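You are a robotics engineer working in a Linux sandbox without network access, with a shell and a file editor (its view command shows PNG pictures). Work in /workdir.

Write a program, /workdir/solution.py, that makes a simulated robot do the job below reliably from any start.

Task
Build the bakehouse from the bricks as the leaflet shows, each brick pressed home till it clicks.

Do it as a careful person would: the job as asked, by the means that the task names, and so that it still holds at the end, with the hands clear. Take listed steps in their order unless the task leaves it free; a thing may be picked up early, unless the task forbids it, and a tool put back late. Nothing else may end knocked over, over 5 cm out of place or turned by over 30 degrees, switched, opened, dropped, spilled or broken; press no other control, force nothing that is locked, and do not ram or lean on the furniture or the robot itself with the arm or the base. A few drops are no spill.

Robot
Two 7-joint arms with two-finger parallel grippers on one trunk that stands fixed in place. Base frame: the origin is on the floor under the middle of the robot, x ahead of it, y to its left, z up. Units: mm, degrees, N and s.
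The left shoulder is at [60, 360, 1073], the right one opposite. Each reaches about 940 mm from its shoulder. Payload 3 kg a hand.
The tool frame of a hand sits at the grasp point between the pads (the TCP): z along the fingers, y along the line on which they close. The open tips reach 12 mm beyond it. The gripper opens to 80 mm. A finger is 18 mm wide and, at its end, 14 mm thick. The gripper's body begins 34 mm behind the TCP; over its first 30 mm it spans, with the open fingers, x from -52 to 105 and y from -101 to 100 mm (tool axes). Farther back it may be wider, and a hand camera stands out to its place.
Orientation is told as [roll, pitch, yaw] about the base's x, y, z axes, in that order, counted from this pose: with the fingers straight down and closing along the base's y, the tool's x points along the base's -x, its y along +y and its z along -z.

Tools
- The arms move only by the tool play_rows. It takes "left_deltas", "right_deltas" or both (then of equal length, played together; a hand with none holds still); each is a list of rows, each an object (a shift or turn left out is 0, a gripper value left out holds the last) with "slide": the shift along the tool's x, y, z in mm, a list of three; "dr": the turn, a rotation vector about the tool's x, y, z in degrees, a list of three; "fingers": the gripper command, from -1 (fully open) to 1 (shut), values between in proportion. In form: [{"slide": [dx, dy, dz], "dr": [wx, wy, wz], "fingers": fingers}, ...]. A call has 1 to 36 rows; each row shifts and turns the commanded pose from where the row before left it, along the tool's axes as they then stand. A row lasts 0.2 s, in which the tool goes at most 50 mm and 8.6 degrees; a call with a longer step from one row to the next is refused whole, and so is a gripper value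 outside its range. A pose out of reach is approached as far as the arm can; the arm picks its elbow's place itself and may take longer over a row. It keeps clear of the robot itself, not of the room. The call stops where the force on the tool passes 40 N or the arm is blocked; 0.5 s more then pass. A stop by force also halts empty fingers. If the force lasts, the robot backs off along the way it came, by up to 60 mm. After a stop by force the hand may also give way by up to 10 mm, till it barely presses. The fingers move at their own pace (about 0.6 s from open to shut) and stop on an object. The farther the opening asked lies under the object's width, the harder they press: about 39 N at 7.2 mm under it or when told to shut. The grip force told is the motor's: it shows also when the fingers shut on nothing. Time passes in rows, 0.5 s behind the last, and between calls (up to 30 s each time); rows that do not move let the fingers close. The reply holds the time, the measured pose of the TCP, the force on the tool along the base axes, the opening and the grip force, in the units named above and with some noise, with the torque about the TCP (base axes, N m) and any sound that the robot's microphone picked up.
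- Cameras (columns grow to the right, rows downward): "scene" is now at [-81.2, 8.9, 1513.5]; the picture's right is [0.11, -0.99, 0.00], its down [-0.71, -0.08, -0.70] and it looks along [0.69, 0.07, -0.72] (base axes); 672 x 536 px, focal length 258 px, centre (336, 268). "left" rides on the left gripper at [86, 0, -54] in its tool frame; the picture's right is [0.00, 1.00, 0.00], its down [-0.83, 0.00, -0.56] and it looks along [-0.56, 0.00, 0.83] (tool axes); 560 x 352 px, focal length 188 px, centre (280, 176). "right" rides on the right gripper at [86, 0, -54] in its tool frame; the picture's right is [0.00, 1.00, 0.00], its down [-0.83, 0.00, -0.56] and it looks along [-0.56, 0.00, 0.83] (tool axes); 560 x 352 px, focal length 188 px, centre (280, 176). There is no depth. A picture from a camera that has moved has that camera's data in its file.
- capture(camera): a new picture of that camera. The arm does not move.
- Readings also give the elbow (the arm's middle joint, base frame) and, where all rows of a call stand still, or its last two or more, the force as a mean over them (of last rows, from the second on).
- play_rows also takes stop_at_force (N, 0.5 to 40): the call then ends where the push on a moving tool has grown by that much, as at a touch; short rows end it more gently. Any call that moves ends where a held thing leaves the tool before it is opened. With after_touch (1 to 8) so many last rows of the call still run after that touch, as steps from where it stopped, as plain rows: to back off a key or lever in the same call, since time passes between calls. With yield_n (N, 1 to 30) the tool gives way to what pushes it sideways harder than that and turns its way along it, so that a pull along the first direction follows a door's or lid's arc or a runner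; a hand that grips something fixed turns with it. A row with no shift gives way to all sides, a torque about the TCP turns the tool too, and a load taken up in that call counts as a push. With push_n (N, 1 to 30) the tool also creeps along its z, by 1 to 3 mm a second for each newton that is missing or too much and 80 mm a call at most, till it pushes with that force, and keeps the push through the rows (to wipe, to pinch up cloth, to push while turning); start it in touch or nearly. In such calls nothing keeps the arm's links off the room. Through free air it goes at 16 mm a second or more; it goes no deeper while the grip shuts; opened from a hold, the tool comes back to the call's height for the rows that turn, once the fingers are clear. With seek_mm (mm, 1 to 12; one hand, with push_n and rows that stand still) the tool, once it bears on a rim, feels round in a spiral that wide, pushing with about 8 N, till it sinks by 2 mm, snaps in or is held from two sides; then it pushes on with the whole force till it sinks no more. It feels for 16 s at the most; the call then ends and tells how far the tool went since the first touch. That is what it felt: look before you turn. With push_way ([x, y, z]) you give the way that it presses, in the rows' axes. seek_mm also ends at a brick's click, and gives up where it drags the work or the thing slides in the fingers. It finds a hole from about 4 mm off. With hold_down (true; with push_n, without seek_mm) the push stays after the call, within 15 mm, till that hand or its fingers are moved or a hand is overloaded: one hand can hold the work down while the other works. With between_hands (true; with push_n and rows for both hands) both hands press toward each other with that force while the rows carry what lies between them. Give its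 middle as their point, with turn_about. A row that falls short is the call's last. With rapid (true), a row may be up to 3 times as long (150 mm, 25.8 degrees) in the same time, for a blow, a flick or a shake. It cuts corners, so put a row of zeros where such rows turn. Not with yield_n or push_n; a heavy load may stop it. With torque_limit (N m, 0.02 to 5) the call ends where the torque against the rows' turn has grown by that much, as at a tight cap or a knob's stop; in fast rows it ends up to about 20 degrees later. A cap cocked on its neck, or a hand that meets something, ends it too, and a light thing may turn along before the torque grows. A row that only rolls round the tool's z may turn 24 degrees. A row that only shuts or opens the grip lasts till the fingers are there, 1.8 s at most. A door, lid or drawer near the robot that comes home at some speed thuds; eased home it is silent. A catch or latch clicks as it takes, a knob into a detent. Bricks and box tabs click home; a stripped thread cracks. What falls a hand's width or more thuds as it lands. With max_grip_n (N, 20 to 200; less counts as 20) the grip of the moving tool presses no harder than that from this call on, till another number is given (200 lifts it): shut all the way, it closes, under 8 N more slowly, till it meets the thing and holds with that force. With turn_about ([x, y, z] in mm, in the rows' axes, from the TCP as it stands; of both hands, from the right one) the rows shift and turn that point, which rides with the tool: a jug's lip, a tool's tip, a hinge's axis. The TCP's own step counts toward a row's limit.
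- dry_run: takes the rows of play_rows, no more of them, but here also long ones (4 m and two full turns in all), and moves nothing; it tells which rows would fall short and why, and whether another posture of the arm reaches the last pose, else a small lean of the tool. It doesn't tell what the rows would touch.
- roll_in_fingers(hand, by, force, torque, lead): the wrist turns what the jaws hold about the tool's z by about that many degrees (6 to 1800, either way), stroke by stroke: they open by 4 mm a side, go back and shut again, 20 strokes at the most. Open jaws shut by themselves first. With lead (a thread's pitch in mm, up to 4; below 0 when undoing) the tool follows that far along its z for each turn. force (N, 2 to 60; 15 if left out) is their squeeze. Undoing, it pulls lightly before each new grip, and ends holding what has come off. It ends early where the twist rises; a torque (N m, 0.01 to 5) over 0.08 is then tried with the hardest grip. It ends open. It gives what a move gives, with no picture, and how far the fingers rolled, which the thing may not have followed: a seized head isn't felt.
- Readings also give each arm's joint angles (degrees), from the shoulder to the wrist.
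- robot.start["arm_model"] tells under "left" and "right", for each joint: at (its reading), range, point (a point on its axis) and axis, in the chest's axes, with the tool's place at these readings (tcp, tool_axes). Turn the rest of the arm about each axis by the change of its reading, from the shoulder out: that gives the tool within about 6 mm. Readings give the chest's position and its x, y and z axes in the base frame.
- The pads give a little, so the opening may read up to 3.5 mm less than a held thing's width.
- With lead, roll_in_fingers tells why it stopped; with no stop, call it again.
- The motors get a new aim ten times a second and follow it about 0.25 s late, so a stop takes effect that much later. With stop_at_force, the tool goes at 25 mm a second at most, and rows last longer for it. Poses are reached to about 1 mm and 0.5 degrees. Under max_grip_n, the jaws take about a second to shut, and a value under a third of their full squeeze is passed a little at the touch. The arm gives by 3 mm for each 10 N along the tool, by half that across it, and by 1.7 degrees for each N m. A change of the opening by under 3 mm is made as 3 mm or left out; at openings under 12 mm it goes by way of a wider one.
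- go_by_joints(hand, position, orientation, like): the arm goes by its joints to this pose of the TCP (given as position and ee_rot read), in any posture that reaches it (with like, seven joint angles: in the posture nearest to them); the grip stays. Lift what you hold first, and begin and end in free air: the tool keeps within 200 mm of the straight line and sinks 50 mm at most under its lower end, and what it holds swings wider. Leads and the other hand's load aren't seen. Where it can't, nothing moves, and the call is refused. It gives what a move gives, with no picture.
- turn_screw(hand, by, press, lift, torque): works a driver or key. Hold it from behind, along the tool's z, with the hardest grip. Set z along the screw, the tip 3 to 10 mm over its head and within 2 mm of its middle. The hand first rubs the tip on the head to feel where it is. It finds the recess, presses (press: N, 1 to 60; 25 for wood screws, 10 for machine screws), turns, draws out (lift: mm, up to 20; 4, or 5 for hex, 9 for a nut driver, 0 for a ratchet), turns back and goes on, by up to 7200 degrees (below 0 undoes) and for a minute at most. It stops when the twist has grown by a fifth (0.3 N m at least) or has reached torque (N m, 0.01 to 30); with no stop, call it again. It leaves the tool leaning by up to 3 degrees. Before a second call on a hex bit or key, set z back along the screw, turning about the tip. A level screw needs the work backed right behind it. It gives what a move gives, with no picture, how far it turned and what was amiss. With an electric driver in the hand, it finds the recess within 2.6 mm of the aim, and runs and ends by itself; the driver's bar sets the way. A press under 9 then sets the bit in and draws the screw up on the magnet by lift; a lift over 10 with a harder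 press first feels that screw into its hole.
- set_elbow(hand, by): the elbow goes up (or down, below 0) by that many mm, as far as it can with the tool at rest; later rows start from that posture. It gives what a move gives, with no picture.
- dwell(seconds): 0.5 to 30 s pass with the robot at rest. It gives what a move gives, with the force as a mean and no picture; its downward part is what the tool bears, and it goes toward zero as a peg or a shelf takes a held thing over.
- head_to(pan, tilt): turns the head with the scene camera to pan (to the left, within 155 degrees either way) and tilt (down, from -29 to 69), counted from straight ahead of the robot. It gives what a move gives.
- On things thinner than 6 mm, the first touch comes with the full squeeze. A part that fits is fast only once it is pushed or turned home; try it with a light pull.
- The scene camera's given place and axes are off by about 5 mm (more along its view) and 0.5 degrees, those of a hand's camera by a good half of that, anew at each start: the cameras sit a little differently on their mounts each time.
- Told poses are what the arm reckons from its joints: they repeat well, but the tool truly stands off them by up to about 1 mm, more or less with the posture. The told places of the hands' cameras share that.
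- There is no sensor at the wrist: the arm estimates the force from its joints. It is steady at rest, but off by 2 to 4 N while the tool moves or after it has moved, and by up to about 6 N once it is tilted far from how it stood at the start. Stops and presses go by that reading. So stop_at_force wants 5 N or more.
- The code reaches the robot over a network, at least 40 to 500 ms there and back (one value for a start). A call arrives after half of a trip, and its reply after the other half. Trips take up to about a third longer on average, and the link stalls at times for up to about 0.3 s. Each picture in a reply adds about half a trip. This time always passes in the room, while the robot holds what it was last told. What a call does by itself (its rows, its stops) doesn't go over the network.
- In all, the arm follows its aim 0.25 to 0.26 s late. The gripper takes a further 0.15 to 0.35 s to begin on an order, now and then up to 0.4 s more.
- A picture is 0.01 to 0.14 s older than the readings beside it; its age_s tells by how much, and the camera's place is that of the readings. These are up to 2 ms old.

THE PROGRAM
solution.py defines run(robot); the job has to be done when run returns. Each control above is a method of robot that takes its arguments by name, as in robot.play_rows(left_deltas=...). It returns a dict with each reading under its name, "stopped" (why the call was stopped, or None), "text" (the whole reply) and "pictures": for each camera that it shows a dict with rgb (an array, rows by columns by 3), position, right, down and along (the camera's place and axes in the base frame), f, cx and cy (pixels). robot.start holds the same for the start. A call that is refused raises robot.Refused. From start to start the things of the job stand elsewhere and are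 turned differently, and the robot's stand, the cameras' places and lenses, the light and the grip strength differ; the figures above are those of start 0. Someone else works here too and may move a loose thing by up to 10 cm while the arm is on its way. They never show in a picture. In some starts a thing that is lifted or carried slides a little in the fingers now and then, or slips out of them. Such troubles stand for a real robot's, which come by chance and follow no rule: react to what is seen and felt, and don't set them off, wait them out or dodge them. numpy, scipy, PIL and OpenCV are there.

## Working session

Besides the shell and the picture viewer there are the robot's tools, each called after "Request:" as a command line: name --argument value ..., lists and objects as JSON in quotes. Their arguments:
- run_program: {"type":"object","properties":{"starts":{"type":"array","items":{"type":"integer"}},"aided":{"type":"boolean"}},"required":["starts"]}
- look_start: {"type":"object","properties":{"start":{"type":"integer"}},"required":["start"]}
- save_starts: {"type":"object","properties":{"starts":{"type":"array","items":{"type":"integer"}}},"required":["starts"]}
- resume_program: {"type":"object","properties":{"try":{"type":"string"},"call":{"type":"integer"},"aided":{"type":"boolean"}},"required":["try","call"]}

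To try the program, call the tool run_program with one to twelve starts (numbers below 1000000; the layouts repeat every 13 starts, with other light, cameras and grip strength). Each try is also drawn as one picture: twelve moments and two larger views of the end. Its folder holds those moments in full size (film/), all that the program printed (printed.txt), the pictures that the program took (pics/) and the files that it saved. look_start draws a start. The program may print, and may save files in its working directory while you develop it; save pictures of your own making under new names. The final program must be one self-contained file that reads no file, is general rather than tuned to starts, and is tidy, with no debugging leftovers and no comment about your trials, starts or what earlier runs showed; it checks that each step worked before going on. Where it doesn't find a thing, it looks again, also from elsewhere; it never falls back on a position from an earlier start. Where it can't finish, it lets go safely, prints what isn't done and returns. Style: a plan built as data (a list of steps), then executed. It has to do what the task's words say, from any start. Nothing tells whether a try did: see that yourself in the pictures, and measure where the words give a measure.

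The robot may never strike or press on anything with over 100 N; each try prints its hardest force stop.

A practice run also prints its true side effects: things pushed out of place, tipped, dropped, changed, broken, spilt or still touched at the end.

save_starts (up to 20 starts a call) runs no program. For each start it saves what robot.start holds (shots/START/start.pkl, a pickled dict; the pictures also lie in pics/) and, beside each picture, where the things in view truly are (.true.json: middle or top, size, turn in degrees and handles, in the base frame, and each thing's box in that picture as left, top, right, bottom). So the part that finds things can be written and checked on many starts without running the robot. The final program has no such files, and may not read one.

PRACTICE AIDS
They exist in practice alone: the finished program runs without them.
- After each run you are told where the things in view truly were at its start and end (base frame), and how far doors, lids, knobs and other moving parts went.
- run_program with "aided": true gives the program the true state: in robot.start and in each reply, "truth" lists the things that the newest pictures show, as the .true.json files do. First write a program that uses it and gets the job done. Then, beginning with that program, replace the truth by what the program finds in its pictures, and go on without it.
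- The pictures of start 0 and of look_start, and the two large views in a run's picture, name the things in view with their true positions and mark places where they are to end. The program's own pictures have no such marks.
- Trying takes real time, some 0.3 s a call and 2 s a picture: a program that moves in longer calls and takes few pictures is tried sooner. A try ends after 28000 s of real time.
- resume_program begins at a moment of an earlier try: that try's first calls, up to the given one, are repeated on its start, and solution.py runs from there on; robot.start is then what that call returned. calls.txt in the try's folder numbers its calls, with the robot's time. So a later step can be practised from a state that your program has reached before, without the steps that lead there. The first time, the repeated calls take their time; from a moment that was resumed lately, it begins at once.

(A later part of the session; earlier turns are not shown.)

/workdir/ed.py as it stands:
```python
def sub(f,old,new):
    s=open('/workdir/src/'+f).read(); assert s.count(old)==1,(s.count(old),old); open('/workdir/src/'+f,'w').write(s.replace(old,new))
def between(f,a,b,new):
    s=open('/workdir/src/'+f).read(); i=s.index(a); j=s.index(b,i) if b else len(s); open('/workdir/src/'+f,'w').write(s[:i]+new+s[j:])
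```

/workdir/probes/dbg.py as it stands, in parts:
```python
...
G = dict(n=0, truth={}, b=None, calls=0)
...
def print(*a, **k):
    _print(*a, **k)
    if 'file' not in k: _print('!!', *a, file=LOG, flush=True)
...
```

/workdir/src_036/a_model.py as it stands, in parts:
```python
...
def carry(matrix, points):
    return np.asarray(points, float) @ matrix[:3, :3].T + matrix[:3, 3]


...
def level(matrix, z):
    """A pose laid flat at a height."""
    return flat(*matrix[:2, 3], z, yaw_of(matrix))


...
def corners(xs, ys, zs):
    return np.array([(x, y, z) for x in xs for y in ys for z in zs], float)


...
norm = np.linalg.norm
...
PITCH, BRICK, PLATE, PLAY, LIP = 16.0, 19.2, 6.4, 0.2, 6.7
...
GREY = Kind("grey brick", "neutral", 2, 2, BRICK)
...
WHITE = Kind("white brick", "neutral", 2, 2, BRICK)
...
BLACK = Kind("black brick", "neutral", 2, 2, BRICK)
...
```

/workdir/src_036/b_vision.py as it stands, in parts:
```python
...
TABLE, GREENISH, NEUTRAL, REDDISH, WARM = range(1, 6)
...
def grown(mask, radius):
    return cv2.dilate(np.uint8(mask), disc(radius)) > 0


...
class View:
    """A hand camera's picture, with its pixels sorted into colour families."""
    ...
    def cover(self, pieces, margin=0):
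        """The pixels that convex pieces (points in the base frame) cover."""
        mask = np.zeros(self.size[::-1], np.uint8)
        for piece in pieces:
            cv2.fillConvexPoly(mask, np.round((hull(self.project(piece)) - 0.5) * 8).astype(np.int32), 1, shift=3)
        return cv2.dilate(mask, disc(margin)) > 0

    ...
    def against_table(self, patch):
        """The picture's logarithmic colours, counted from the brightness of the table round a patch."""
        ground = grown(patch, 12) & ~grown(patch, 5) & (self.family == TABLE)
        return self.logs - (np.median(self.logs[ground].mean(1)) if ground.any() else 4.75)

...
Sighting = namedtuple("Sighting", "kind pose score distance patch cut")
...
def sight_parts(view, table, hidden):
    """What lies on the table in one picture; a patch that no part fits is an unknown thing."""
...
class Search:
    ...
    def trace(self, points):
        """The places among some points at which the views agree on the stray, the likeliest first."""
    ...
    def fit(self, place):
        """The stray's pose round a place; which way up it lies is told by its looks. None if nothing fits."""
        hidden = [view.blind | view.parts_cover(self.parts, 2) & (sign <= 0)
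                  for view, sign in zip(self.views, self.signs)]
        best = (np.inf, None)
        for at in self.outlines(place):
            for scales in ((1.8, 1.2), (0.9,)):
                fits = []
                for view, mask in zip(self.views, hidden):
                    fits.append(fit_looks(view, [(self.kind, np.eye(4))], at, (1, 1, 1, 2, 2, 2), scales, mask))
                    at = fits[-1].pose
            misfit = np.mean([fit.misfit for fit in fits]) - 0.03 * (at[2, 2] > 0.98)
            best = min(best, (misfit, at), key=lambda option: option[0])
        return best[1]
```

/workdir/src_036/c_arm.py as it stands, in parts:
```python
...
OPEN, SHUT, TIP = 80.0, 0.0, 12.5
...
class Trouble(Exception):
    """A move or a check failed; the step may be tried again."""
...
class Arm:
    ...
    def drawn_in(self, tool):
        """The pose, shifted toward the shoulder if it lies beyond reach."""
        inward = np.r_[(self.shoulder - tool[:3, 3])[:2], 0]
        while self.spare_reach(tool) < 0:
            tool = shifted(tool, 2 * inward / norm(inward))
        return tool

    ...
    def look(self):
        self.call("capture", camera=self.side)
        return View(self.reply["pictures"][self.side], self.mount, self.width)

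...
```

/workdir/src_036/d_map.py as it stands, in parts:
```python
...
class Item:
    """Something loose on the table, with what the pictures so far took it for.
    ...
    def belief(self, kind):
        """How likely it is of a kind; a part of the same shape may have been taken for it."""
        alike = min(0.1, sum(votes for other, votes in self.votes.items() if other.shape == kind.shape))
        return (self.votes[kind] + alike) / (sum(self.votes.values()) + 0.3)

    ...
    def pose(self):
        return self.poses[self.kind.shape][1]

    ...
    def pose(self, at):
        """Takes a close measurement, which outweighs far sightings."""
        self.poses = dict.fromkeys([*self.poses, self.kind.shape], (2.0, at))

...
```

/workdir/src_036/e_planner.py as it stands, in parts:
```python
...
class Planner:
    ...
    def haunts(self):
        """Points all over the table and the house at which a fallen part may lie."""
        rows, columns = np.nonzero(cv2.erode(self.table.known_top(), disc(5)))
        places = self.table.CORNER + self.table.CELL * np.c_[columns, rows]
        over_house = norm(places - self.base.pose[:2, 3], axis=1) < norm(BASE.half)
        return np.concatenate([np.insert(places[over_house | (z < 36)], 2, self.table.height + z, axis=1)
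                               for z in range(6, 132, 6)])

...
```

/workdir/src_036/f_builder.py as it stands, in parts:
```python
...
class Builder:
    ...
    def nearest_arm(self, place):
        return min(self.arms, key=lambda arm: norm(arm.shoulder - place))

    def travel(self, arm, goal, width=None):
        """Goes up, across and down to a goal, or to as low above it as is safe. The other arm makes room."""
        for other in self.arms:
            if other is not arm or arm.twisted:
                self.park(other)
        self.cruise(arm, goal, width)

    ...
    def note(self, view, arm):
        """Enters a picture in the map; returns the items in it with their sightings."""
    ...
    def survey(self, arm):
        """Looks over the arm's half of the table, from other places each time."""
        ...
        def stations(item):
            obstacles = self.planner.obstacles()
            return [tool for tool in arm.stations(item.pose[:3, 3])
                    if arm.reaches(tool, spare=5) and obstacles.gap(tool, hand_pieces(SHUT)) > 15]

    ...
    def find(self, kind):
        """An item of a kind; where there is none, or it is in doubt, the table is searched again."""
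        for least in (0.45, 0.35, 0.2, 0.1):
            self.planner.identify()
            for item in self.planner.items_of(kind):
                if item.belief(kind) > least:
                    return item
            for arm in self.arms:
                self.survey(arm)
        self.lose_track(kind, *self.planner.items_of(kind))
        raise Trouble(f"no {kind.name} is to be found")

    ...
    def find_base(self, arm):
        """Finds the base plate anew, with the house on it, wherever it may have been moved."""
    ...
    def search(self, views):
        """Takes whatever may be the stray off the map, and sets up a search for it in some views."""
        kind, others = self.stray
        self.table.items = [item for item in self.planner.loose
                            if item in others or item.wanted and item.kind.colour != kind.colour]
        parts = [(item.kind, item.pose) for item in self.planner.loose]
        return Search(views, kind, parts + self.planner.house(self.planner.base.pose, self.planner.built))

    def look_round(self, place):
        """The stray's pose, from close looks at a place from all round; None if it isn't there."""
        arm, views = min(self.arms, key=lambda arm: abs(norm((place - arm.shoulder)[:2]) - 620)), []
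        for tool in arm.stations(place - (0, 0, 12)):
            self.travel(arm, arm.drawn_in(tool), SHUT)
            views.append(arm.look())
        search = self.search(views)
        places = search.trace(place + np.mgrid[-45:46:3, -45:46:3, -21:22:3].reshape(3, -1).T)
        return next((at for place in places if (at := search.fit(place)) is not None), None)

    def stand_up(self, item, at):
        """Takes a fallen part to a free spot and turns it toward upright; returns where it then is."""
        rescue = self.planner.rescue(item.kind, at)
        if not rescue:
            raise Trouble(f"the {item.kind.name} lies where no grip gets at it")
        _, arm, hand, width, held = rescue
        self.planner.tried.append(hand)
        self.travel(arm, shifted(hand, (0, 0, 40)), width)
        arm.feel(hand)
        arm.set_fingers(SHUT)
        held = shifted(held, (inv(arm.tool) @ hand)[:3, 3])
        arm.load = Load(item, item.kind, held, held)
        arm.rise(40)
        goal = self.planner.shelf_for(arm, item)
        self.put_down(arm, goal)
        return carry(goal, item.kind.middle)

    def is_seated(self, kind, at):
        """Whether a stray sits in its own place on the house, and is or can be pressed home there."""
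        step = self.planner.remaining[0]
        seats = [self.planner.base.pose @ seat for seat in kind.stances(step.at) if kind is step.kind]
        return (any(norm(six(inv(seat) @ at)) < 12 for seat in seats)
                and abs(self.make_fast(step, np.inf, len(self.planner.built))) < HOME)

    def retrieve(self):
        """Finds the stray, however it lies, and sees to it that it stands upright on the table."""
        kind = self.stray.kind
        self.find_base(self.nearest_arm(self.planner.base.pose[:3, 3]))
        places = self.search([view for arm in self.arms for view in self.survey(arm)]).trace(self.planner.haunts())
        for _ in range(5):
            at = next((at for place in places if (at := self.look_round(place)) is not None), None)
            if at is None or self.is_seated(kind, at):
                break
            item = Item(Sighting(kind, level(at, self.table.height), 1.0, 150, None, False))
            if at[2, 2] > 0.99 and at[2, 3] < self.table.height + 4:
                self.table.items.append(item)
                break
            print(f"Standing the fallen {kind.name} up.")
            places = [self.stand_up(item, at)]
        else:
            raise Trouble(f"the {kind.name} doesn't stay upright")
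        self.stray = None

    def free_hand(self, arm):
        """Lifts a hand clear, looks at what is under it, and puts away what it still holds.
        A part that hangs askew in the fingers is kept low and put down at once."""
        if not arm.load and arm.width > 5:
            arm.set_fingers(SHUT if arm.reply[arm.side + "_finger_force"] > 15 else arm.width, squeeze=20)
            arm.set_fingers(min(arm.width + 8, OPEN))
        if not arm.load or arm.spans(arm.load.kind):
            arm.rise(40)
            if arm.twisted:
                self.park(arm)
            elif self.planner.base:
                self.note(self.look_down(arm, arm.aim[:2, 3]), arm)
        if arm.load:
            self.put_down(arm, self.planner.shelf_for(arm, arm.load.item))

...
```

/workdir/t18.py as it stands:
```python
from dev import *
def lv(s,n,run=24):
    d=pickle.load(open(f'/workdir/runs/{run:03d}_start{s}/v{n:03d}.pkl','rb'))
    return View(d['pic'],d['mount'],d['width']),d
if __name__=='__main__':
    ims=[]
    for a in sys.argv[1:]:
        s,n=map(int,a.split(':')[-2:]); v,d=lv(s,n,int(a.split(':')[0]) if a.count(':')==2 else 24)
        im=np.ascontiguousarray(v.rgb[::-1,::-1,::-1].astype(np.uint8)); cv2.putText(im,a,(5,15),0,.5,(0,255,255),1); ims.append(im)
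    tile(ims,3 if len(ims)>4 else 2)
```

```bash
cd /workdir; export OMP_NUM_THREADS=1 OPENBLAS_NUM_THREADS=1; sed -n 78,177p runs/036_start213/log.txt | grep "look\|STATE\|PERF\|!!" | sed 's/ t [0-9.]* cpu.*//' | cut -c1-120; cat > t43.py <<'EOF'
from t18 import *
import dev
run,s=36,213
orig=View.neutral_brick
def nb(self,patch,at):
    top = self.cover([carry(at, corners((-15, 15), (-15, 15), (BRICK,)))]) & ~grown(~patch, 1)
    L=self.against_table(patch)[top if top.any() else patch].mean(1)
    dist=norm(at[:3,3]-self.eye)
    k=orig(self,patch,at)
    ground = grown(patch, 12) & ~grown(patch, 5) & (self.family == TABLE)
    G.append((at[:2,3].round(),k.name[:5],round(float(np.percentile(L,60)),2),'thr',round(0.52-dist/3000,2),'d',round(dist),'raw',np.median(self.rgb[top if top.any() else patch],0),'tab',np.median(self.rgb[ground],0) if ground.any() else None))
    return k
View.neutral_brick=nb
for n in range(int(sys.argv[1]),int(sys.argv[2])):
    v,d=lv(s,n,run); G=[]
    ss=sight_parts(v,740.6,v.blind)
    for x in ss:
        if x.kind in (WHITE,GREY,BLACK) and x.pose[1,3]<-50 and x.pose[0,3]>670:
            g=min(G,key=lambda g:norm(g[0]-x.pose[:2,3]))
            print(n,d['side'][0],*g,'score',round(x.score,2),'cut',x.cut)
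EOF
python t43.py 0 48
```

```text
STATE c89 built 0 next orange plate
  look v032 c92 right at [759.7 -74.2 812.6] 81
PERFORM Carry right grey brick [759.27 -73.27 -10.03] tilt 0 [ 765.   -150.     79.97]
  look v033 c97 right at [758.9 -73.9 794.4] 80
  look v034 c99 right at [ 764.8 -150.8  789.8] 79
!! Trying again, since the spot for the grey brick isn't free.
  look v035 c102 right at [ 725.8 -162.4  915.5] -164
  look v036 c104 right at [ 749.3 -104.6  789. ] -10
  look v037 c113 right at [ 711.6 -118.6  916. ] -160
  look v038 c117 left at [745.   70.9 940.4] 157
  look v039 c119 left at [656.6 494.  914.6] -168
  look v040 c121 left at [669.8 320.7 915.2] 176
  look v041 c123 left at [642.2 153.2 914.9] 160
  look v042 c126 right at [ 750.4 -397.5  916.5] 177
  look v043 c128 right at [ 750.9 -227.   916.2] -169
  look v044 c130 right at [754.1 -55.  916. ] -156
  look v045 c132 right at [ 747.8 -185.7  843.5] -166
  look v046 c134 right at [ 795.3 -173.   820.7] -161
  look v047 c136 right at [ 752.2 -155.8  843.4] 149
  look v048 c138 right at [ 788.  -185.7  821.4] 104
  look v049 c140 right at [ 747.9 -159.6  843.2] 59
  look v050 c142 right at [ 776.1 -178.7  821. ] 14
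  look v051 c144 right at [ 783.8 -166.3  820.2] -81
STATE c144 built 0 next orange plate
  look v052 c147 left at [782.6  55.2 818.2] -66
PERFORM Drag left green base plate [782.24  56.09 -80.64] tilt 0 [-60. -60.   0.]
  look v053 c155 left at [687.9  14.9 942.4] 151
STATE c155 built 0 next orange plate
  look v054 c159 right at [ 856.2 -110.9  820.5] 176
PERFORM Drag right red brick [ 885.42 -115.83  -34.65] tilt 35 [-38.64 -10.35   0.  ]
STATE c165 built 0 next orange plate
  look v055 c168 left at [632.8 403.6 811.4] -67
PERFORM Carry left orange plate [631.82 403.77  23.68] tilt 0 step
  look v056 c173 left at [631.9 404.4 789.7] -66
  look v057 c175 left at [734.9  14.8 793.2] -81
  look v058 c178 left at [737.   14.5 769.1] -81
  look v059 c188 left at [735.8  14.1 763.9] -81
  look v060 c193 left at [736.   14.3 825.1] -81
STATE c199 built 1 next grey brick
  look v061 c202 right at [ 783.9 -177.9  814.8] 88
PERFORM Carry right grey brick [ 782.63 -176.19   -2.39] tilt 0 step
1 l [759. -81.] grey  0.09 thr 0.37 d 444 raw [117. 119. 121.] tab [109.  91. 135.] score 0.93 cut False
2 l [ 687. -170.] white 0.66 thr 0.39 d 378 raw [204. 203. 199.] tab [100.  83. 122.] score 0.96 cut False
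2 l [759. -76.] grey  0.16 thr 0.41 d 319 raw [123. 125. 126.] tab [106.  89. 130.] score 0.94 cut False
2 l [ 758. -256.] grey  0.09 thr 0.37 d 440 raw [115. 116. 118.] tab [106.  87. 133.] score 0.95 cut False
3 l [ 687. -168.] white 0.7 thr 0.42 d 311 raw [202. 201. 195.] tab [ 96.  79. 117.] score 0.95 cut True
3 l [759. -75.] grey  0.18 thr 0.44 d 236 raw [118. 119. 120.] tab [100.  84. 122.] score 0.94 cut False
4 l [760. -75.] grey  0.17 thr 0.46 d 192 raw [104. 105. 105.] tab [ 91.  76. 110.] score 0.93 cut False
5 l [759. -74.] grey  0.07 thr 0.44 d 237 raw [88. 88. 88.] tab [ 84.  70. 102.] score 0.93 cut False
7 l [758. -73.] grey  0.06 thr 0.44 d 227 raw [102.5 104.  104. ] tab [ 99.5  82.5 121. ] score 0.94 cut False
9 r [ 689. -162.] white 0.55 thr 0.39 d 396 raw [239. 238. 232.] tab [131. 111. 155.] score 0.91 cut False
9 r [ 759. -248.] grey  0.05 thr 0.41 d 339 raw [135. 135. 135.] tab [130. 110. 155.] score 0.92 cut False
10 r [ 688. -164.] white 0.64 thr 0.42 d 293 raw [235. 235. 229.] tab [119. 101. 140.] score 0.89 cut False
10 r [ 759. -250.] grey  0.21 thr 0.43 d 275 raw [138. 140. 138.] tab [115.  96. 138.] score 0.93 cut False
10 r [760. -70.] grey  0.16 thr 0.41 d 337 raw [142. 143. 142.] tab [123.  103.5 146. ] score 0.96 cut False
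11 r [ 688. -167.] white 0.74 thr 0.43 d 284 raw [204. 201. 190.] tab [ 90.  74. 107.] score 0.98 cut True
11 r [ 757. -252.] grey  0.13 thr 0.41 d 316 raw [126. 126. 125.] tab [112.5  93.  137. ] score 0.92 cut False
11 r [760. -74.] grey  0.26 thr 0.43 d 273 raw [155.  155.  154.5] tab [120. 102. 144.] score 0.96 cut False
12 r [ 690. -166.] white 0.76 thr 0.46 d 191 raw [253. 253. 248.] tab [113.  94. 133.] score 0.98 cut False
12 r [ 760. -253.] grey  0.19 thr 0.45 d 221 raw [146. 146. 145.] tab [121. 100. 146.] score 0.92 cut False
12 r [762. -73.] grey  0.22 thr 0.45 d 221 raw [156. 156. 155.] tab [126.  107.  150.5] score 0.94 cut False
13 r [ 692. -165.] white 0.72 thr 0.47 d 161 raw [182. 178. 167.] tab [ 85.  70. 100.] score 0.81 cut True
13 r [ 761. -252.] grey  0.04 thr 0.46 d 182 raw [91. 90. 88.] tab [ 91.  74. 110.] score 0.95 cut False
13 r [761. -72.] grey  0.39 thr 0.47 d 144 raw [171. 173. 172.] tab [117. 100. 138.] score 0.9 cut True
14 r [ 689. -165.] white 0.8 thr 0.46 d 190 raw [203. 202. 195.] tab [ 87.  72. 103.] score 0.96 cut False
14 r [761. -72.] grey  0.23 thr 0.45 d 223 raw [132. 133. 132.] tab [107.  90. 129.] score 0.95 cut False
14 r [ 759. -252.] grey  0.23 thr 0.45 d 218 raw [128. 129. 128.] tab [103.  86. 126.] score 0.93 cut False
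15 r [ 689. -167.] white 0.74 thr 0.47 d 160 raw [238. 237. 230.] tab [108.  93. 125.] score 0.93 cut False
15 r [ 759. -252.] grey  0.19 thr 0.47 d 139 raw [97. 96. 92.] tab [ 83.  68. 100.] score 0.87 cut True
16 r [ 689. -163.] white 0.78 thr 0.46 d 191 raw [231. 230. 222.] tab [101.  84. 119.] score 0.96 cut False
16 r [ 759. -250.] grey  0.2 thr 0.45 d 219 raw [126.5 127.  125. ] tab [105.  86. 127.] score 0.94 cut False
17 r [763. -68.] grey  0.09 thr 0.44 d 247 raw [137. 137. 137.] tab [128. 105. 153.] score 0.96 cut True
17 r [ 758. -249.] grey  0.07 thr 0.45 d 215 raw [101. 100.  99.] tab [ 98.  79. 118.] score 0.95 cut False
17 r [ 691. -163.] white 0.71 thr 0.46 d 165 raw [201. 197. 185.] tab [ 94.  76. 110.] score 0.98 cut False
18 r [ 691. -165.] white 0.71 thr 0.47 d 164 raw [188. 185. 171.] tab [ 88.  72. 105.] score 0.98 cut False
18 r [761. -71.] grey  0.24 thr 0.47 d 160 raw [147. 148. 146.] tab [119.  99. 143.] score 0.96 cut False
19 r [ 760. -246.] grey  0.07 thr 0.39 d 379 raw [133. 133. 133.] tab [125. 105. 149.] score 0.93 cut False
19 r [ 784. -172.] white 0.52 thr 0.37 d 437 raw [230. 229. 222.] tab [131. 110. 154.] score 0.95 cut False
20 r [ 758. -250.] grey  0.16 thr 0.43 d 284 raw [143. 144. 142.] tab [123. 104. 147.] score 0.95 cut False
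20 r [ 784. -175.] white 0.54 thr 0.41 d 315 raw [230. 229. 221.] tab [128. 108. 152.] score 0.94 cut False
20 r [760. -69.] grey  0.12 thr 0.4 d 371 raw [140. 141. 141.] tab [128.5 108.  151. ] score 0.91 cut False
21 r [ 758. -252.] grey  0.16 thr 0.42 d 304 raw [149. 150. 148.] tab [127. 105. 153.] score 0.91 cut False
21 r [ 784. -178.] white 0.62 thr 0.42 d 294 raw [244. 244. 237.] tab [125. 105. 151.] score 0.99 cut False
21 r [759. -74.] grey  0.18 thr 0.42 d 291 raw [153.  154.  152.5] tab [129. 108. 153.] score 0.92 cut False
22 r [ 759. -250.] grey  0.04 thr 0.45 d 203 raw [83. 82. 79.] tab [81. 66. 97.] score 0.9 cut False
22 r [ 782. -178.] white 0.74 thr 0.46 d 190 raw [228. 227. 220.] tab [104.  86. 123.] score 0.94 cut False
22 r [759. -72.] grey  0.43 thr 0.45 d 219 raw [189. 190. 190.] tab [121. 103. 143.] score 0.91 cut False
23 r [ 757. -253.] grey  0.02 thr 0.45 d 207 raw [102. 102. 100.] tab [102.  85. 122.] score 0.9 cut False
23 r [ 784. -177.] white 0.61 thr 0.47 d 162 raw [186. 181. 170.] tab [ 98.  82. 115.] score 0.93 cut False
23 r [759. -72.] grey  0.23 thr 0.46 d 190 raw [153. 154. 152.] tab [128. 111. 149.] score 0.9 cut False
24 r [759. -74.] white 0.49 thr 0.45 d 219 raw [178. 179. 178.] tab [108.  92. 128.] score 0.92 cut False
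24 r [ 782. -177.] white 0.77 thr 0.46 d 190 raw [206.  202.5 191.5] tab [ 90.  75. 106.] score 0.97 cut False
24 r [ 757. -251.] grey  0.22 thr 0.45 d 205 raw [120. 120. 117.] tab [ 97.  80. 115.] score 0.96 cut False
25 r [ 782. -180.] white 0.62 thr 0.47 d 161 raw [240.  237.5 230. ] tab [122. 105. 143.] score 0.93 cut False
25 r [ 757. -252.] grey  0.21 thr 0.47 d 142 raw [112. 112. 110.] tab [ 93.  78. 111.] score 0.9 cut False
26 r [ 784. -175.] white 0.61 thr 0.47 d 165 raw [202. 198. 183.] tab [105.  85. 125.] score 0.98 cut False
26 r [ 758. -250.] grey  0.26 thr 0.47 d 155 raw [120. 120. 118.] tab [ 94.  76. 113.] score 0.96 cut False
27 r [ 784. -177.] white 0.81 thr 0.47 d 163 raw [201. 198. 187.] tab [ 85.  69. 102.] score 0.97 cut False
28 l [759. -72.] grey  0.12 thr 0.41 d 317 raw [122. 123. 124.] tab [109.  91. 132.] score 0.89 cut False
28 l [ 783. -177.] white 0.64 thr 0.4 d 370 raw [213. 212. 207.] tab [106.  88. 131.] score 0.97 cut False
28 l [ 758. -249.] grey  0.05 thr 0.38 d 419 raw [116. 117. 119.] tab [112.  93. 139.] score 0.91 cut False
29 l [760. -74.] grey  -0.03 thr 0.44 d 238 raw [85. 86. 85.] tab [ 91.  74. 111.] score 0.95 cut False
32 r [759. -75.] grey  0.23 thr 0.47 d 148 raw [121. 121. 119.] tab [ 99.  83. 117.] score 0.93 cut False
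35 r [ 761. -249.] grey  0.03 thr 0.43 d 282 raw [96. 94. 92.] tab [ 96.  78. 115.] score 0.91 cut False
35 r [ 784. -176.] white 0.67 thr 0.43 d 267 raw [232. 230. 223.] tab [112.  94. 135.] score 0.97 cut False
36 r [ 786. -179.] white 0.65 thr 0.46 d 180 raw [166. 161. 148.] tab [84. 68. 99.] score 0.89 cut True
36 r [ 759. -251.] grey  0.0 thr 0.45 d 211 raw [110.  109.  108.5] tab [115.  94. 139.] score 0.96 cut False
37 r [ 758. -247.] grey  0.03 thr 0.42 d 302 raw [110. 110. 109.] tab [109.  90. 132.] score 0.92 cut False
37 r [ 750. -105.] grey  0.24 thr 0.43 d 266 raw [142. 142. 141.] tab [114.   95.5 136. ] score 0.91 cut False
37 r [ 784. -177.] white 0.72 thr 0.43 d 279 raw [242. 242. 234.] tab [112.   92.5 135. ] score 0.97 cut False
38 l [ 750. -105.] grey  0.09 thr 0.41 d 333 raw [116.5 117.5 118. ] tab [107.  89. 132.] score 0.92 cut False
38 l [ 783. -178.] white 0.66 thr 0.4 d 373 raw [215. 215. 210.] tab [105.  87. 130.] score 0.97 cut False
38 l [ 758. -250.] grey  0.07 thr 0.38 d 423 raw [118. 119. 121.] tab [111.  93. 138.] score 0.94 cut False
41 l [ 749. -105.] grey  0.1 thr 0.4 d 368 raw [119. 121. 123.] tab [110.  91. 137.] score 0.93 cut False
41 l [ 758. -252.] grey  0.11 thr 0.36 d 481 raw [119. 121. 122.] tab [108.  89. 136.] score 0.96 cut True
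41 l [ 783. -179.] white 0.66 thr 0.38 d 428 raw [213. 212. 208.] tab [104.  86. 130.] score 0.97 cut False
42 r [ 751. -103.] grey  0.18 thr 0.39 d 401 raw [164.  164.  165.5] tab [140. 119. 164.] score 0.96 cut False
42 r [ 760. -251.] grey  0.27 thr 0.42 d 305 raw [176. 177. 176.] tab [133. 113. 156.] score 0.9 cut False
42 r [ 785. -178.] white 0.53 thr 0.41 d 344 raw [234. 233. 227.] tab [133. 113. 156.] score 0.92 cut False
43 r [ 760. -251.] grey  0.0 thr 0.43 d 269 raw [105.  105.  102.5] tab [109.  90. 130.] score 0.8 cut False
43 r [ 751. -106.] grey  0.35 thr 0.42 d 291 raw [212. 213. 213.] tab [145. 123. 171.] score 0.9 cut False
43 r [ 784. -176.] white 0.62 thr 0.43 d 269 raw [252. 251. 244.] tab [128. 109. 152.] score 0.95 cut False
44 r [ 758. -248.] grey  0.06 thr 0.41 d 340 raw [114. 114. 113.] tab [110.  90. 132.] score 0.93 cut False
44 r [ 783. -177.] white 0.73 thr 0.42 d 301 raw [216. 214. 203.] tab [ 98.  80. 117.] score 0.97 cut False
45 r [ 761. -248.] grey  0.01 thr 0.45 d 203 raw [87. 86. 83.] tab [ 88.  72. 106.] score 0.89 cut False
45 r [ 751. -106.] grey  0.43 thr 0.45 d 204 raw [202. 203. 202.] tab [128. 108. 151.] score 0.88 cut False
45 r [ 783. -176.] white 0.76 thr 0.46 d 190 raw [242. 242. 234.] tab [108.  90. 128.] score 0.95 cut False
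46 r [ 754. -253.] grey  0.01 thr 0.45 d 212 raw [107.5 107.  105.5] tab [109.  92. 131.] score 0.89 cut False
46 r [ 751. -106.] grey  0.33 thr 0.46 d 184 raw [172. 172. 170.] tab [126. 108. 149.] score 0.94 cut False
46 r [ 784. -176.] white 0.64 thr 0.47 d 162 raw [199. 195. 182.] tab [102.  85. 120.] score 0.93 cut False
47 r [ 751. -106.] white 0.52 thr 0.45 d 206 raw [172. 172. 171.] tab [101.  84. 119.] score 0.87 cut True
47 r [ 783. -176.] white 0.79 thr 0.46 d 191 raw [207. 204. 194.] tab [ 89.  73. 104.] score 0.99 cut False
47 r [ 759. -250.] grey  0.24 thr 0.45 d 207 raw [122. 122. 120.] tab [ 97.  80. 115.] score 0.97 cut False
```

```bash
cd /workdir; export OMP_NUM_THREADS=1 OPENBLAS_NUM_THREADS=1; cat > /tmp/e5.py <<'EOF'
import sys; sys.path.insert(0,'/workdir')
from ed import *
sub('f_builder.py','''                            if item in others or item.wanted and item.kind.colour != kind.colour]
''','''                            if item in others or item.wanted and item.kind is not kind and item.belief(item.kind) > 0.5]
''')
between('f_builder.py','    def look_round(','    def stand_up','''    def look_round(self, arm, place):
        """Close looks at a place from all round."""
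        views = []
        for tool in arm.stations(place - (0, 0, 12)):
            self.travel(arm, arm.drawn_in(tool), SHUT)
            views.append(arm.look())
        return views

''')
between('f_builder.py','    def retrieve(','    def free_hand','''    def set_right(self, place):
        """Sees to it that what lies at a place stands upright on the table, and maps it as what it looks like.
        Tells whether it was surely the stray, which a part that had stood upright all along needn't be."""
        kind, others = self.stray
        for turns in range(5):
            arm = min(self.arms, key=lambda arm: abs(norm((place - arm.shoulder)[:2]) - 620))
            views = self.look_round(arm, place)
            at = self.search(views).locate(place)
            if at is None or self.is_seated(kind, at):
                return at is not None
            item = Item(Sighting(kind, level(at, self.table.height), 0.7, 100, None, False))
            if at[2, 2] > 0.99 and at[2, 3] < self.table.height + 4:
                self.table.items.append(item)
                others.append(item)
                for view in views:
                    self.note(view, arm)
                return turns > 0
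            print(f"Standing the fallen {kind.name} up.")
            place = self.stand_up(item, at)
        raise Trouble(f"the {kind.name} doesn't stay upright")

    def retrieve(self):
        """Searches the table and the house for the stray, however it lies."""
        self.find_base(self.nearest_arm(self.planner.base.pose[:3, 3]))
        views = [view for arm in self.arms for view in self.survey(arm)]
        for place in self.search(views).trace(self.planner.haunts()):
            if self.set_right(place):
                break
        self.stray = None

''')
sub('b_vision.py','''            best = min(best, (misfit, at), key=lambda option: option[0])
        return best[1]
''','''            best = min(best, (misfit, at), key=lambda option: option[0])
        return best[1]

    def locate(self, place):
        """The stray's pose near a roughly known place; None if it isn't there."""
        places = self.trace(place + np.mgrid[-45:46:3, -45:46:3, -21:22:3].reshape(3, -1).T)
        return next((at for place in places if (at := self.fit(place)) is not None), None)
''')
sub('f_builder.py','for least in (0.45, 0.35, 0.2, 0.1):','for least in (0.6, 0.45, 0.3, 0.1):')
EOF
python /tmp/e5.py; grep -n "passed its limit" runs/036_*/log.txt | cut -c1-240; sed -n 18,26p runs/036_start213/log.txt | cut -c1-260; python st.py 036 | cut -c230-520
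```

```text
runs/036_start213/log.txt:22:   play c26 l 9 {'stop_at_force': 7} at [780.6  57.1 764.3] off [-0.8  -0.18 -9.67  0.3  -0.   -0.  ] F [0.2, -0.2, -1.4] w 0.0 stopped in row 6 (left hand): the force on the tool passed its limit a 
runs/036_start220/log.txt:157:   bear c173 l 35  at [716.4  41.8 762.2] off [ 0.37  0.91 -0.63 -0.08 -0.5  -0.24] F [0.5, 1.2, -0.7] w 30.6 stopped in row 3 (left hand): the force on the tool passed its limit a 
  measure green base plate [778.59  57.03 742.97   0.68  -0.1  -80.53] 0.34
  look v008 c24 left at [775.  47. 825.] 72 t 51.2 cpu 13 J [36, 64, -22, 57, 23, 62, 87]
  measure green base plate [779.59  54.69 743.23  -0.18   0.48 -80.62] 0.47
  mount [ 0.99  0.24  3.08  0.08 -0.32 -0.16] target [780.18  56.39 740.53   0.     0.   -80.63] discord 0.61 6
   play c26 l 9 {'stop_at_force': 7} at [780.6  57.1 764.3] off [-0.8  -0.18 -9.67  0.3  -0.   -0.  ] F [0.2, -0.2, -1.4] w 0.0 stopped in row 6 (left hand): the force on the tool passed its limit a 
  TOUCH left green base plate 741.2 seen 740.53
  mount [ 0.98  0.76  2.54  0.16 -0.32 -0.16] target [780.11  56.39 741.18   0.     0.   -80.63] discord 0.64 6
  look v009 c30 right at [ 689.6 -443.8  917.8] 173 t 68.2 cpu 14 J [-11, 22, -2, 128, -36, -6, -149]
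  look v010 c32 right at [ 689.6 -274.1  917.6] -172 t 71.6 cpu 15 J [4, 22, -2, 128, -40, -6, -144]
/15(0.09c) r.whibr(-2.1)(P0.05c) r.yelsl/15> r.yelsl/15(-1.49c)
15(0.19c) l.whibr(-0.1c) r.yelsl/15(-0.09c)
 r.redbr(0.0c) r.redsl(0.3c) r.redsl(0.0c) r.blabr(0.1c) r.brobr/15(-0.8c) r.whibrPOP(-1.5c) r.yelsl/15(0.09c)
) l.brobr/15(0.09c) l.whibr(0.3c) r.yelsl> r.yelsl/15(-0.29c)
whibr(-0.2c) r.yelsl/15(0.11c)
obr/15(-0.41c) l.whibr(0.2c) l.yelsl/15(-0.21c)
25> r.blabr(-0.3c) l.brobr/15(0.29c) l.whibr/15(0.2c) r.yelsl>SLIP! r.yelsl> l.yelsl/15(0.09c)
(-0.2c) l.brobr/15(0.29c) r.whibr(0.1c)POP(P-0.15c) r.yelsl/15> r.yelsl/15(0.1c)
5(0.93c) r.brobr/15(-0.11c) r.whibr(-2.22c)(P-0.3) r.yelsl/15> r.yelsl/15(-0.01c)
ibr(-0.1c) r.yelsl/15(0.09c)
 l.brobr/15xx(-0.01c) l.whibr(-0.1c) r.yelsl/15(0.29c)
9c) l.brobr/15(-0.19c) l.whibr(0.0c) r.yelsl/15(-0.01c)
```

```bash
cd /workdir; ls; cat build.sh; wc -l src/*; cat src/a_model.py
```

```text
__pycache__
build.sh
col.py
colrows.pkl
dev.py
drops.json
ed.py
geo.py
gm.py
lib0.py
mont.py
pics
probes
rectleaf.py
resume.txt
runs
seatdata.py
seg.py
shots
simplan.py
solution.py
src
src_024
src_026
src_031
src_033
src_034
src_036
st.py
start0
t1.py
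t10.py
t11.py
t12.py
t13.py
t14.py
t15.py
t16.py
t17.py
t18.py
t19.py
t2.py
t20.py
t21.py
t22.py
t23.py
t24.py
t25.py
t26.py
t27.py
t28.py
t29.py
t3.py
t30.py
t31.py
t32.py
t33.py
t34.py
t35.py
t36.py
t37.py
t38.py
t39.py
t4.py
t40.py
t41.py
t42.py
t43.py
t5.py
t6.py
t7.py
t8.py
t9.py
vis0.py
work
#!/bin/bash
# usage: build.sh [extra files...]
cd /workdir
python - "$@" <<'P'
import glob,sys
parts=[open(f).read().strip('\n') for f in sorted(glob.glob('src/[a-y]_*.py'))+sys.argv[1:]]
open('solution.py','w').write('\n\n\n'.join(parts)+'\n')
P
python -m py_compile solution.py
   203 src/a_model.py
   550 src/b_vision.py
   271 src/c_arm.py
   165 src/d_map.py
   381 src/e_planner.py
   582 src/f_builder.py
  2152 total
"""Builds the brick bakehouse of the leaflet with two arms and their hand cameras.

Units are mm and degrees. A pose is a 4 x 4 matrix. A part's frame sits in the middle of its
underside, x along its length (down the slope, if it has one) and z up.
"""
from collections import Counter, namedtuple
from functools import lru_cache
from itertools import product

import cv2
import numpy as np
from scipy.optimize import least_squares, linear_sum_assignment
from scipy.spatial import ConvexHull
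from scipy.spatial.transform import Rotation

# ------------------------------------------------------------------------------------------
# Geometry


def pose(xyz=(0, 0, 0), turn=(0, 0, 0)):
    matrix = np.eye(4)
    matrix[:3, :3] = Rotation.from_rotvec(turn, degrees=True).as_matrix()
    matrix[:3, 3] = xyz
    return matrix


def flat(x, y, z, yaw=0.0):
    return pose((x, y, z), (0, 0, yaw))


def six(matrix):
    """A pose as its shift and its rotation vector."""
    return np.r_[matrix[:3, 3], Rotation.from_matrix(matrix[:3, :3]).as_rotvec(degrees=True)]


def shifted(matrix, by):
    return pose(by) @ matrix


def at_height(matrix, z):
    return shifted(matrix, (0, 0, z - matrix[2, 3]))


def carry(matrix, points):
    return np.asarray(points, float) @ matrix[:3, :3].T + matrix[:3, 3]


def yaw_of(matrix):
    return np.degrees(np.arctan2(matrix[1, 0], matrix[0, 0]))


def level(matrix, z):
    """A pose laid flat at a height."""
    return flat(*matrix[:2, 3], z, yaw_of(matrix))


def wrap(angle, period=360.0):
    return (angle + period / 2) % period - period / 2


def corners(xs, ys, zs):
    return np.array([(x, y, z) for x in xs for y in ys for z in zs], float)


def hull(points):
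    return cv2.convexHull(np.asarray(points, np.float32)[:, :2].copy())[:, 0]


inv = np.linalg.inv
norm = np.linalg.norm

# ------------------------------------------------------------------------------------------
# The parts

PITCH, BRICK, PLATE, PLAY, LIP = 16.0, 19.2, 6.4, 0.2, 6.7
STUD_HEIGHT, STUD_RADIUS, HOLE_RADIUS, HOLE_DEPTH = 4.2, 4.68, 2.85, 3.8
WALL, TUBE_RADIUS = 3.0, 6.6
TOP, SIDES, SLANT, STUD_WALLS, STUD_TOP, HOLE_WALL, HOLE_FLOOR, HOLLOW, SHADES = 0, 1, 5, 6, 10, 11, 12, 13, 14
CIRCLE = np.array([(np.cos(a), np.sin(a), 0) for a in np.linspace(0, 2 * np.pi, 17)])


class Solid:
    """Faces in drawing order, each with the number of the shade it takes."""

    def __init__(self):
        self.faces = []
        self.holes = np.zeros((0, 3))

    def add(self, polygons, shade):
        polygons = np.array(polygons, float)
        normal = np.cross(polygons[0], np.roll(polygons[0], -1, 0)).sum(0)
        self.faces.append((polygons, normal, shade))

    def add_prism(self, profile, y0, y1):
        """A profile in x and z, anticlockwise, drawn out along y."""
        edges = list(zip(profile, profile[1:] + profile[:1]))
        for (x0, z0), (x1, z1) in sorted(edges, key=lambda e: -e[1][0] + e[0][0]):
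            shade = (SIDES + 2 + (z1 > z0) if x0 == x1 else TOP if z0 == z1 and x1 < x0 else SLANT)
            self.add([[(x0, y0, z0), (x0, y1, z0), (x1, y1, z1), (x1, y0, z1)]], shade)
        self.add([[(x, y0, z) for x, z in profile]], SIDES)
        self.add([[(x, y1, z) for x, z in profile[::-1]]], SIDES + 1)
        return self

    def add_cylinders(self, feet, radius, height, wall_shade, top_shade):
        rim, up = feet[:, None] + CIRCLE * radius, np.array([0, 0, height])
        for i in range(16):
            self.add(np.stack([rim[:, i], rim[:, i + 1], rim[:, i + 1] + up, rim[:, i] + up], 1),
                     wall_shade + i // 4)
        self.add(rim[:, :-1] + up, top_shade)


class Kind(Solid):
    """One kind of part: its looks and its measures."""

    def __init__(self, name, colour, long, wide, height, form="block"):
        super().__init__()
        self.name, self.colour, self.height, self.form = name, colour, height, form
        self.half = a, b = long * PITCH / 2 - PLAY, wide * PITCH / 2 - PLAY
        self.shape = (long, wide, height, form)
        self.period = {"slope": 360, "round": 30}.get(form, 90 if long == wide else 180)
        columns = 1 if form == "slope" else long
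        studs = np.array([((i - (long - 1) / 2) * PITCH, (j - (wide - 1) / 2) * PITCH, height)
                          for i in range(columns) for j in range(wide)])
        if form == "round":
            self.add_cylinders(np.zeros((1, 3)), a, height, SIDES, TOP)
        else:
            profile = [(-a, 0), (a, 0), (a, height), (-a, height)]
            if form == "slope":
                profile[2:3] = [(a, LIP), (PITCH - PLAY - a, height)]
            if form == "arch":
                profile[1:1] = [(-32 * np.cos(t), 12.8 * np.sin(t)) for t in np.linspace(0, np.pi, 11)]
            self.add_prism(profile, -b, b)
        self.add_underside(long)
        self.add_cylinders(studs, STUD_RADIUS, STUD_HEIGHT, STUD_WALLS, STUD_TOP)
        self.holes = studs + (0, 0, STUD_HEIGHT)
        self.add(self.holes[:, None] + CIRCLE[:-1] * HOLE_RADIUS, HOLE_WALL)
        points = np.concatenate([polygons.reshape(-1, 3) for polygons, _, _ in self.faces])
        self.shell = points[ConvexHull(points).vertices]
        top = height + STUD_HEIGHT
        self.crown = np.array([10.5 - a if form == "slope" else 0, 0, top])  # where finger tips rest on its studs
        self.box = corners((-a, a), (-b, b), (0, top))
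        low, ridge = (LIP + 1, 13 - a) if form == "slope" else (top, 0)
        self.column = np.array([(x, y, z) for y in (-b, b)
                                for x, z in ((-a, -200), (a, -200), (a, low), (ridge, top), (-a, top))])
        self.slant = np.array([top - low, 0, a - ridge]) / np.hypot(top - low, a - ridge)

    def add_underside(self, long):
        a, b = self.half
        if self.form == "round":
            self.add([CIRCLE[:0:-1] * a], SLANT)
            self.add([CIRCLE[:0:-1] * STUD_RADIUS], HOLLOW)
        elif self.form != "arch":
            tubes = np.array([((i + 1 - long / 2) * PITCH, 0, 0) for i in range(long - 1)])[:, None]
            self.add([[(x * (a - WALL), y * (b - WALL), 0) for x, y in ((-1, -1), (-1, 1), (1, 1), (1, -1))]], HOLLOW)
            self.add(tubes + CIRCLE[:0:-1] * TUBE_RADIUS, SLANT)
            self.add(tubes + CIRCLE[:0:-1] * STUD_RADIUS, HOLLOW)

    @property
    def middle(self):
        return self.box.mean(0)

    def stances(self, at):
        """The poses in which the part looks just as it does in the given one."""
        return [at @ flat(0, 0, 0, yaw) for yaw in range(0, 360, self.period)]


BASE = Kind("green base plate", "green", 10, 6, PLATE)
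ORANGE = Kind("orange plate", "orange", 2, 2, PLATE)
GREY = Kind("grey brick", "neutral", 2, 2, BRICK)
ARCH = Kind("white arch", "neutral", 6, 2, BRICK, "arch")
WHITE = Kind("white brick", "neutral", 2, 2, BRICK)
BEAM = Kind("long brown plate", "brown", 8, 2, PLATE)
RED = Kind("red brick", "red", 2, 2, BRICK)
ROOF = Kind("red slope", "red", 3, 2, BRICK, "slope")
BLACK = Kind("black brick", "neutral", 2, 2, BRICK)
BROWN = Kind("brown brick", "brown", 2, 2, BRICK)
ROUND = Kind("white round brick", "neutral", 1, 1, BRICK, "round")
YELLOW = Kind("yellow slope", "yellow", 2, 2, BRICK, "slope")
KINDS = [BASE, ORANGE, GREY, ARCH, WHITE, BEAM, RED, ROOF, BLACK, BROWN, ROUND, YELLOW]
UNKNOWN = Kind("unknown thing", None, 3, 3, 30)
PAD = Solid().add_prism([(-9, -5), (9, -5), (9, 12.5), (-9, 12.5)], -4.7, 4.7)

# ------------------------------------------------------------------------------------------
# The plan: the leaflet's steps on the base plate, each part with its pose in the plate's frame

Step = namedtuple("Step", "number kind at")
PLAN = [
    Step(2, ORANGE, flat(-16, 16, 6.4)),
    Step(3, GREY, flat(-48, 16, 6.4)),
    Step(3, GREY, flat(16, 16, 6.4)),
    Step(4, ARCH, flat(-16, 16, 25.6)),
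    Step(5, WHITE, flat(-48, 16, 44.8)),
    Step(5, WHITE, flat(16, 16, 44.8)),
    Step(6, BEAM, flat(-16, 16, 64.0)),
    Step(7, RED, flat(-16, 16, 70.4)),
    Step(7, ROOF, flat(-56, 16, 70.4, 180)),
    Step(7, ROOF, flat(24, 16, 70.4)),
    Step(8, BLACK, flat(-16, 16, 89.6)),
    Step(9, BROWN, flat(64, -32, 6.4)),
    Step(10, ROUND, flat(-8, 24, 108.8)),
    Step(10, YELLOW, flat(64, -32, 25.6)),
]
```

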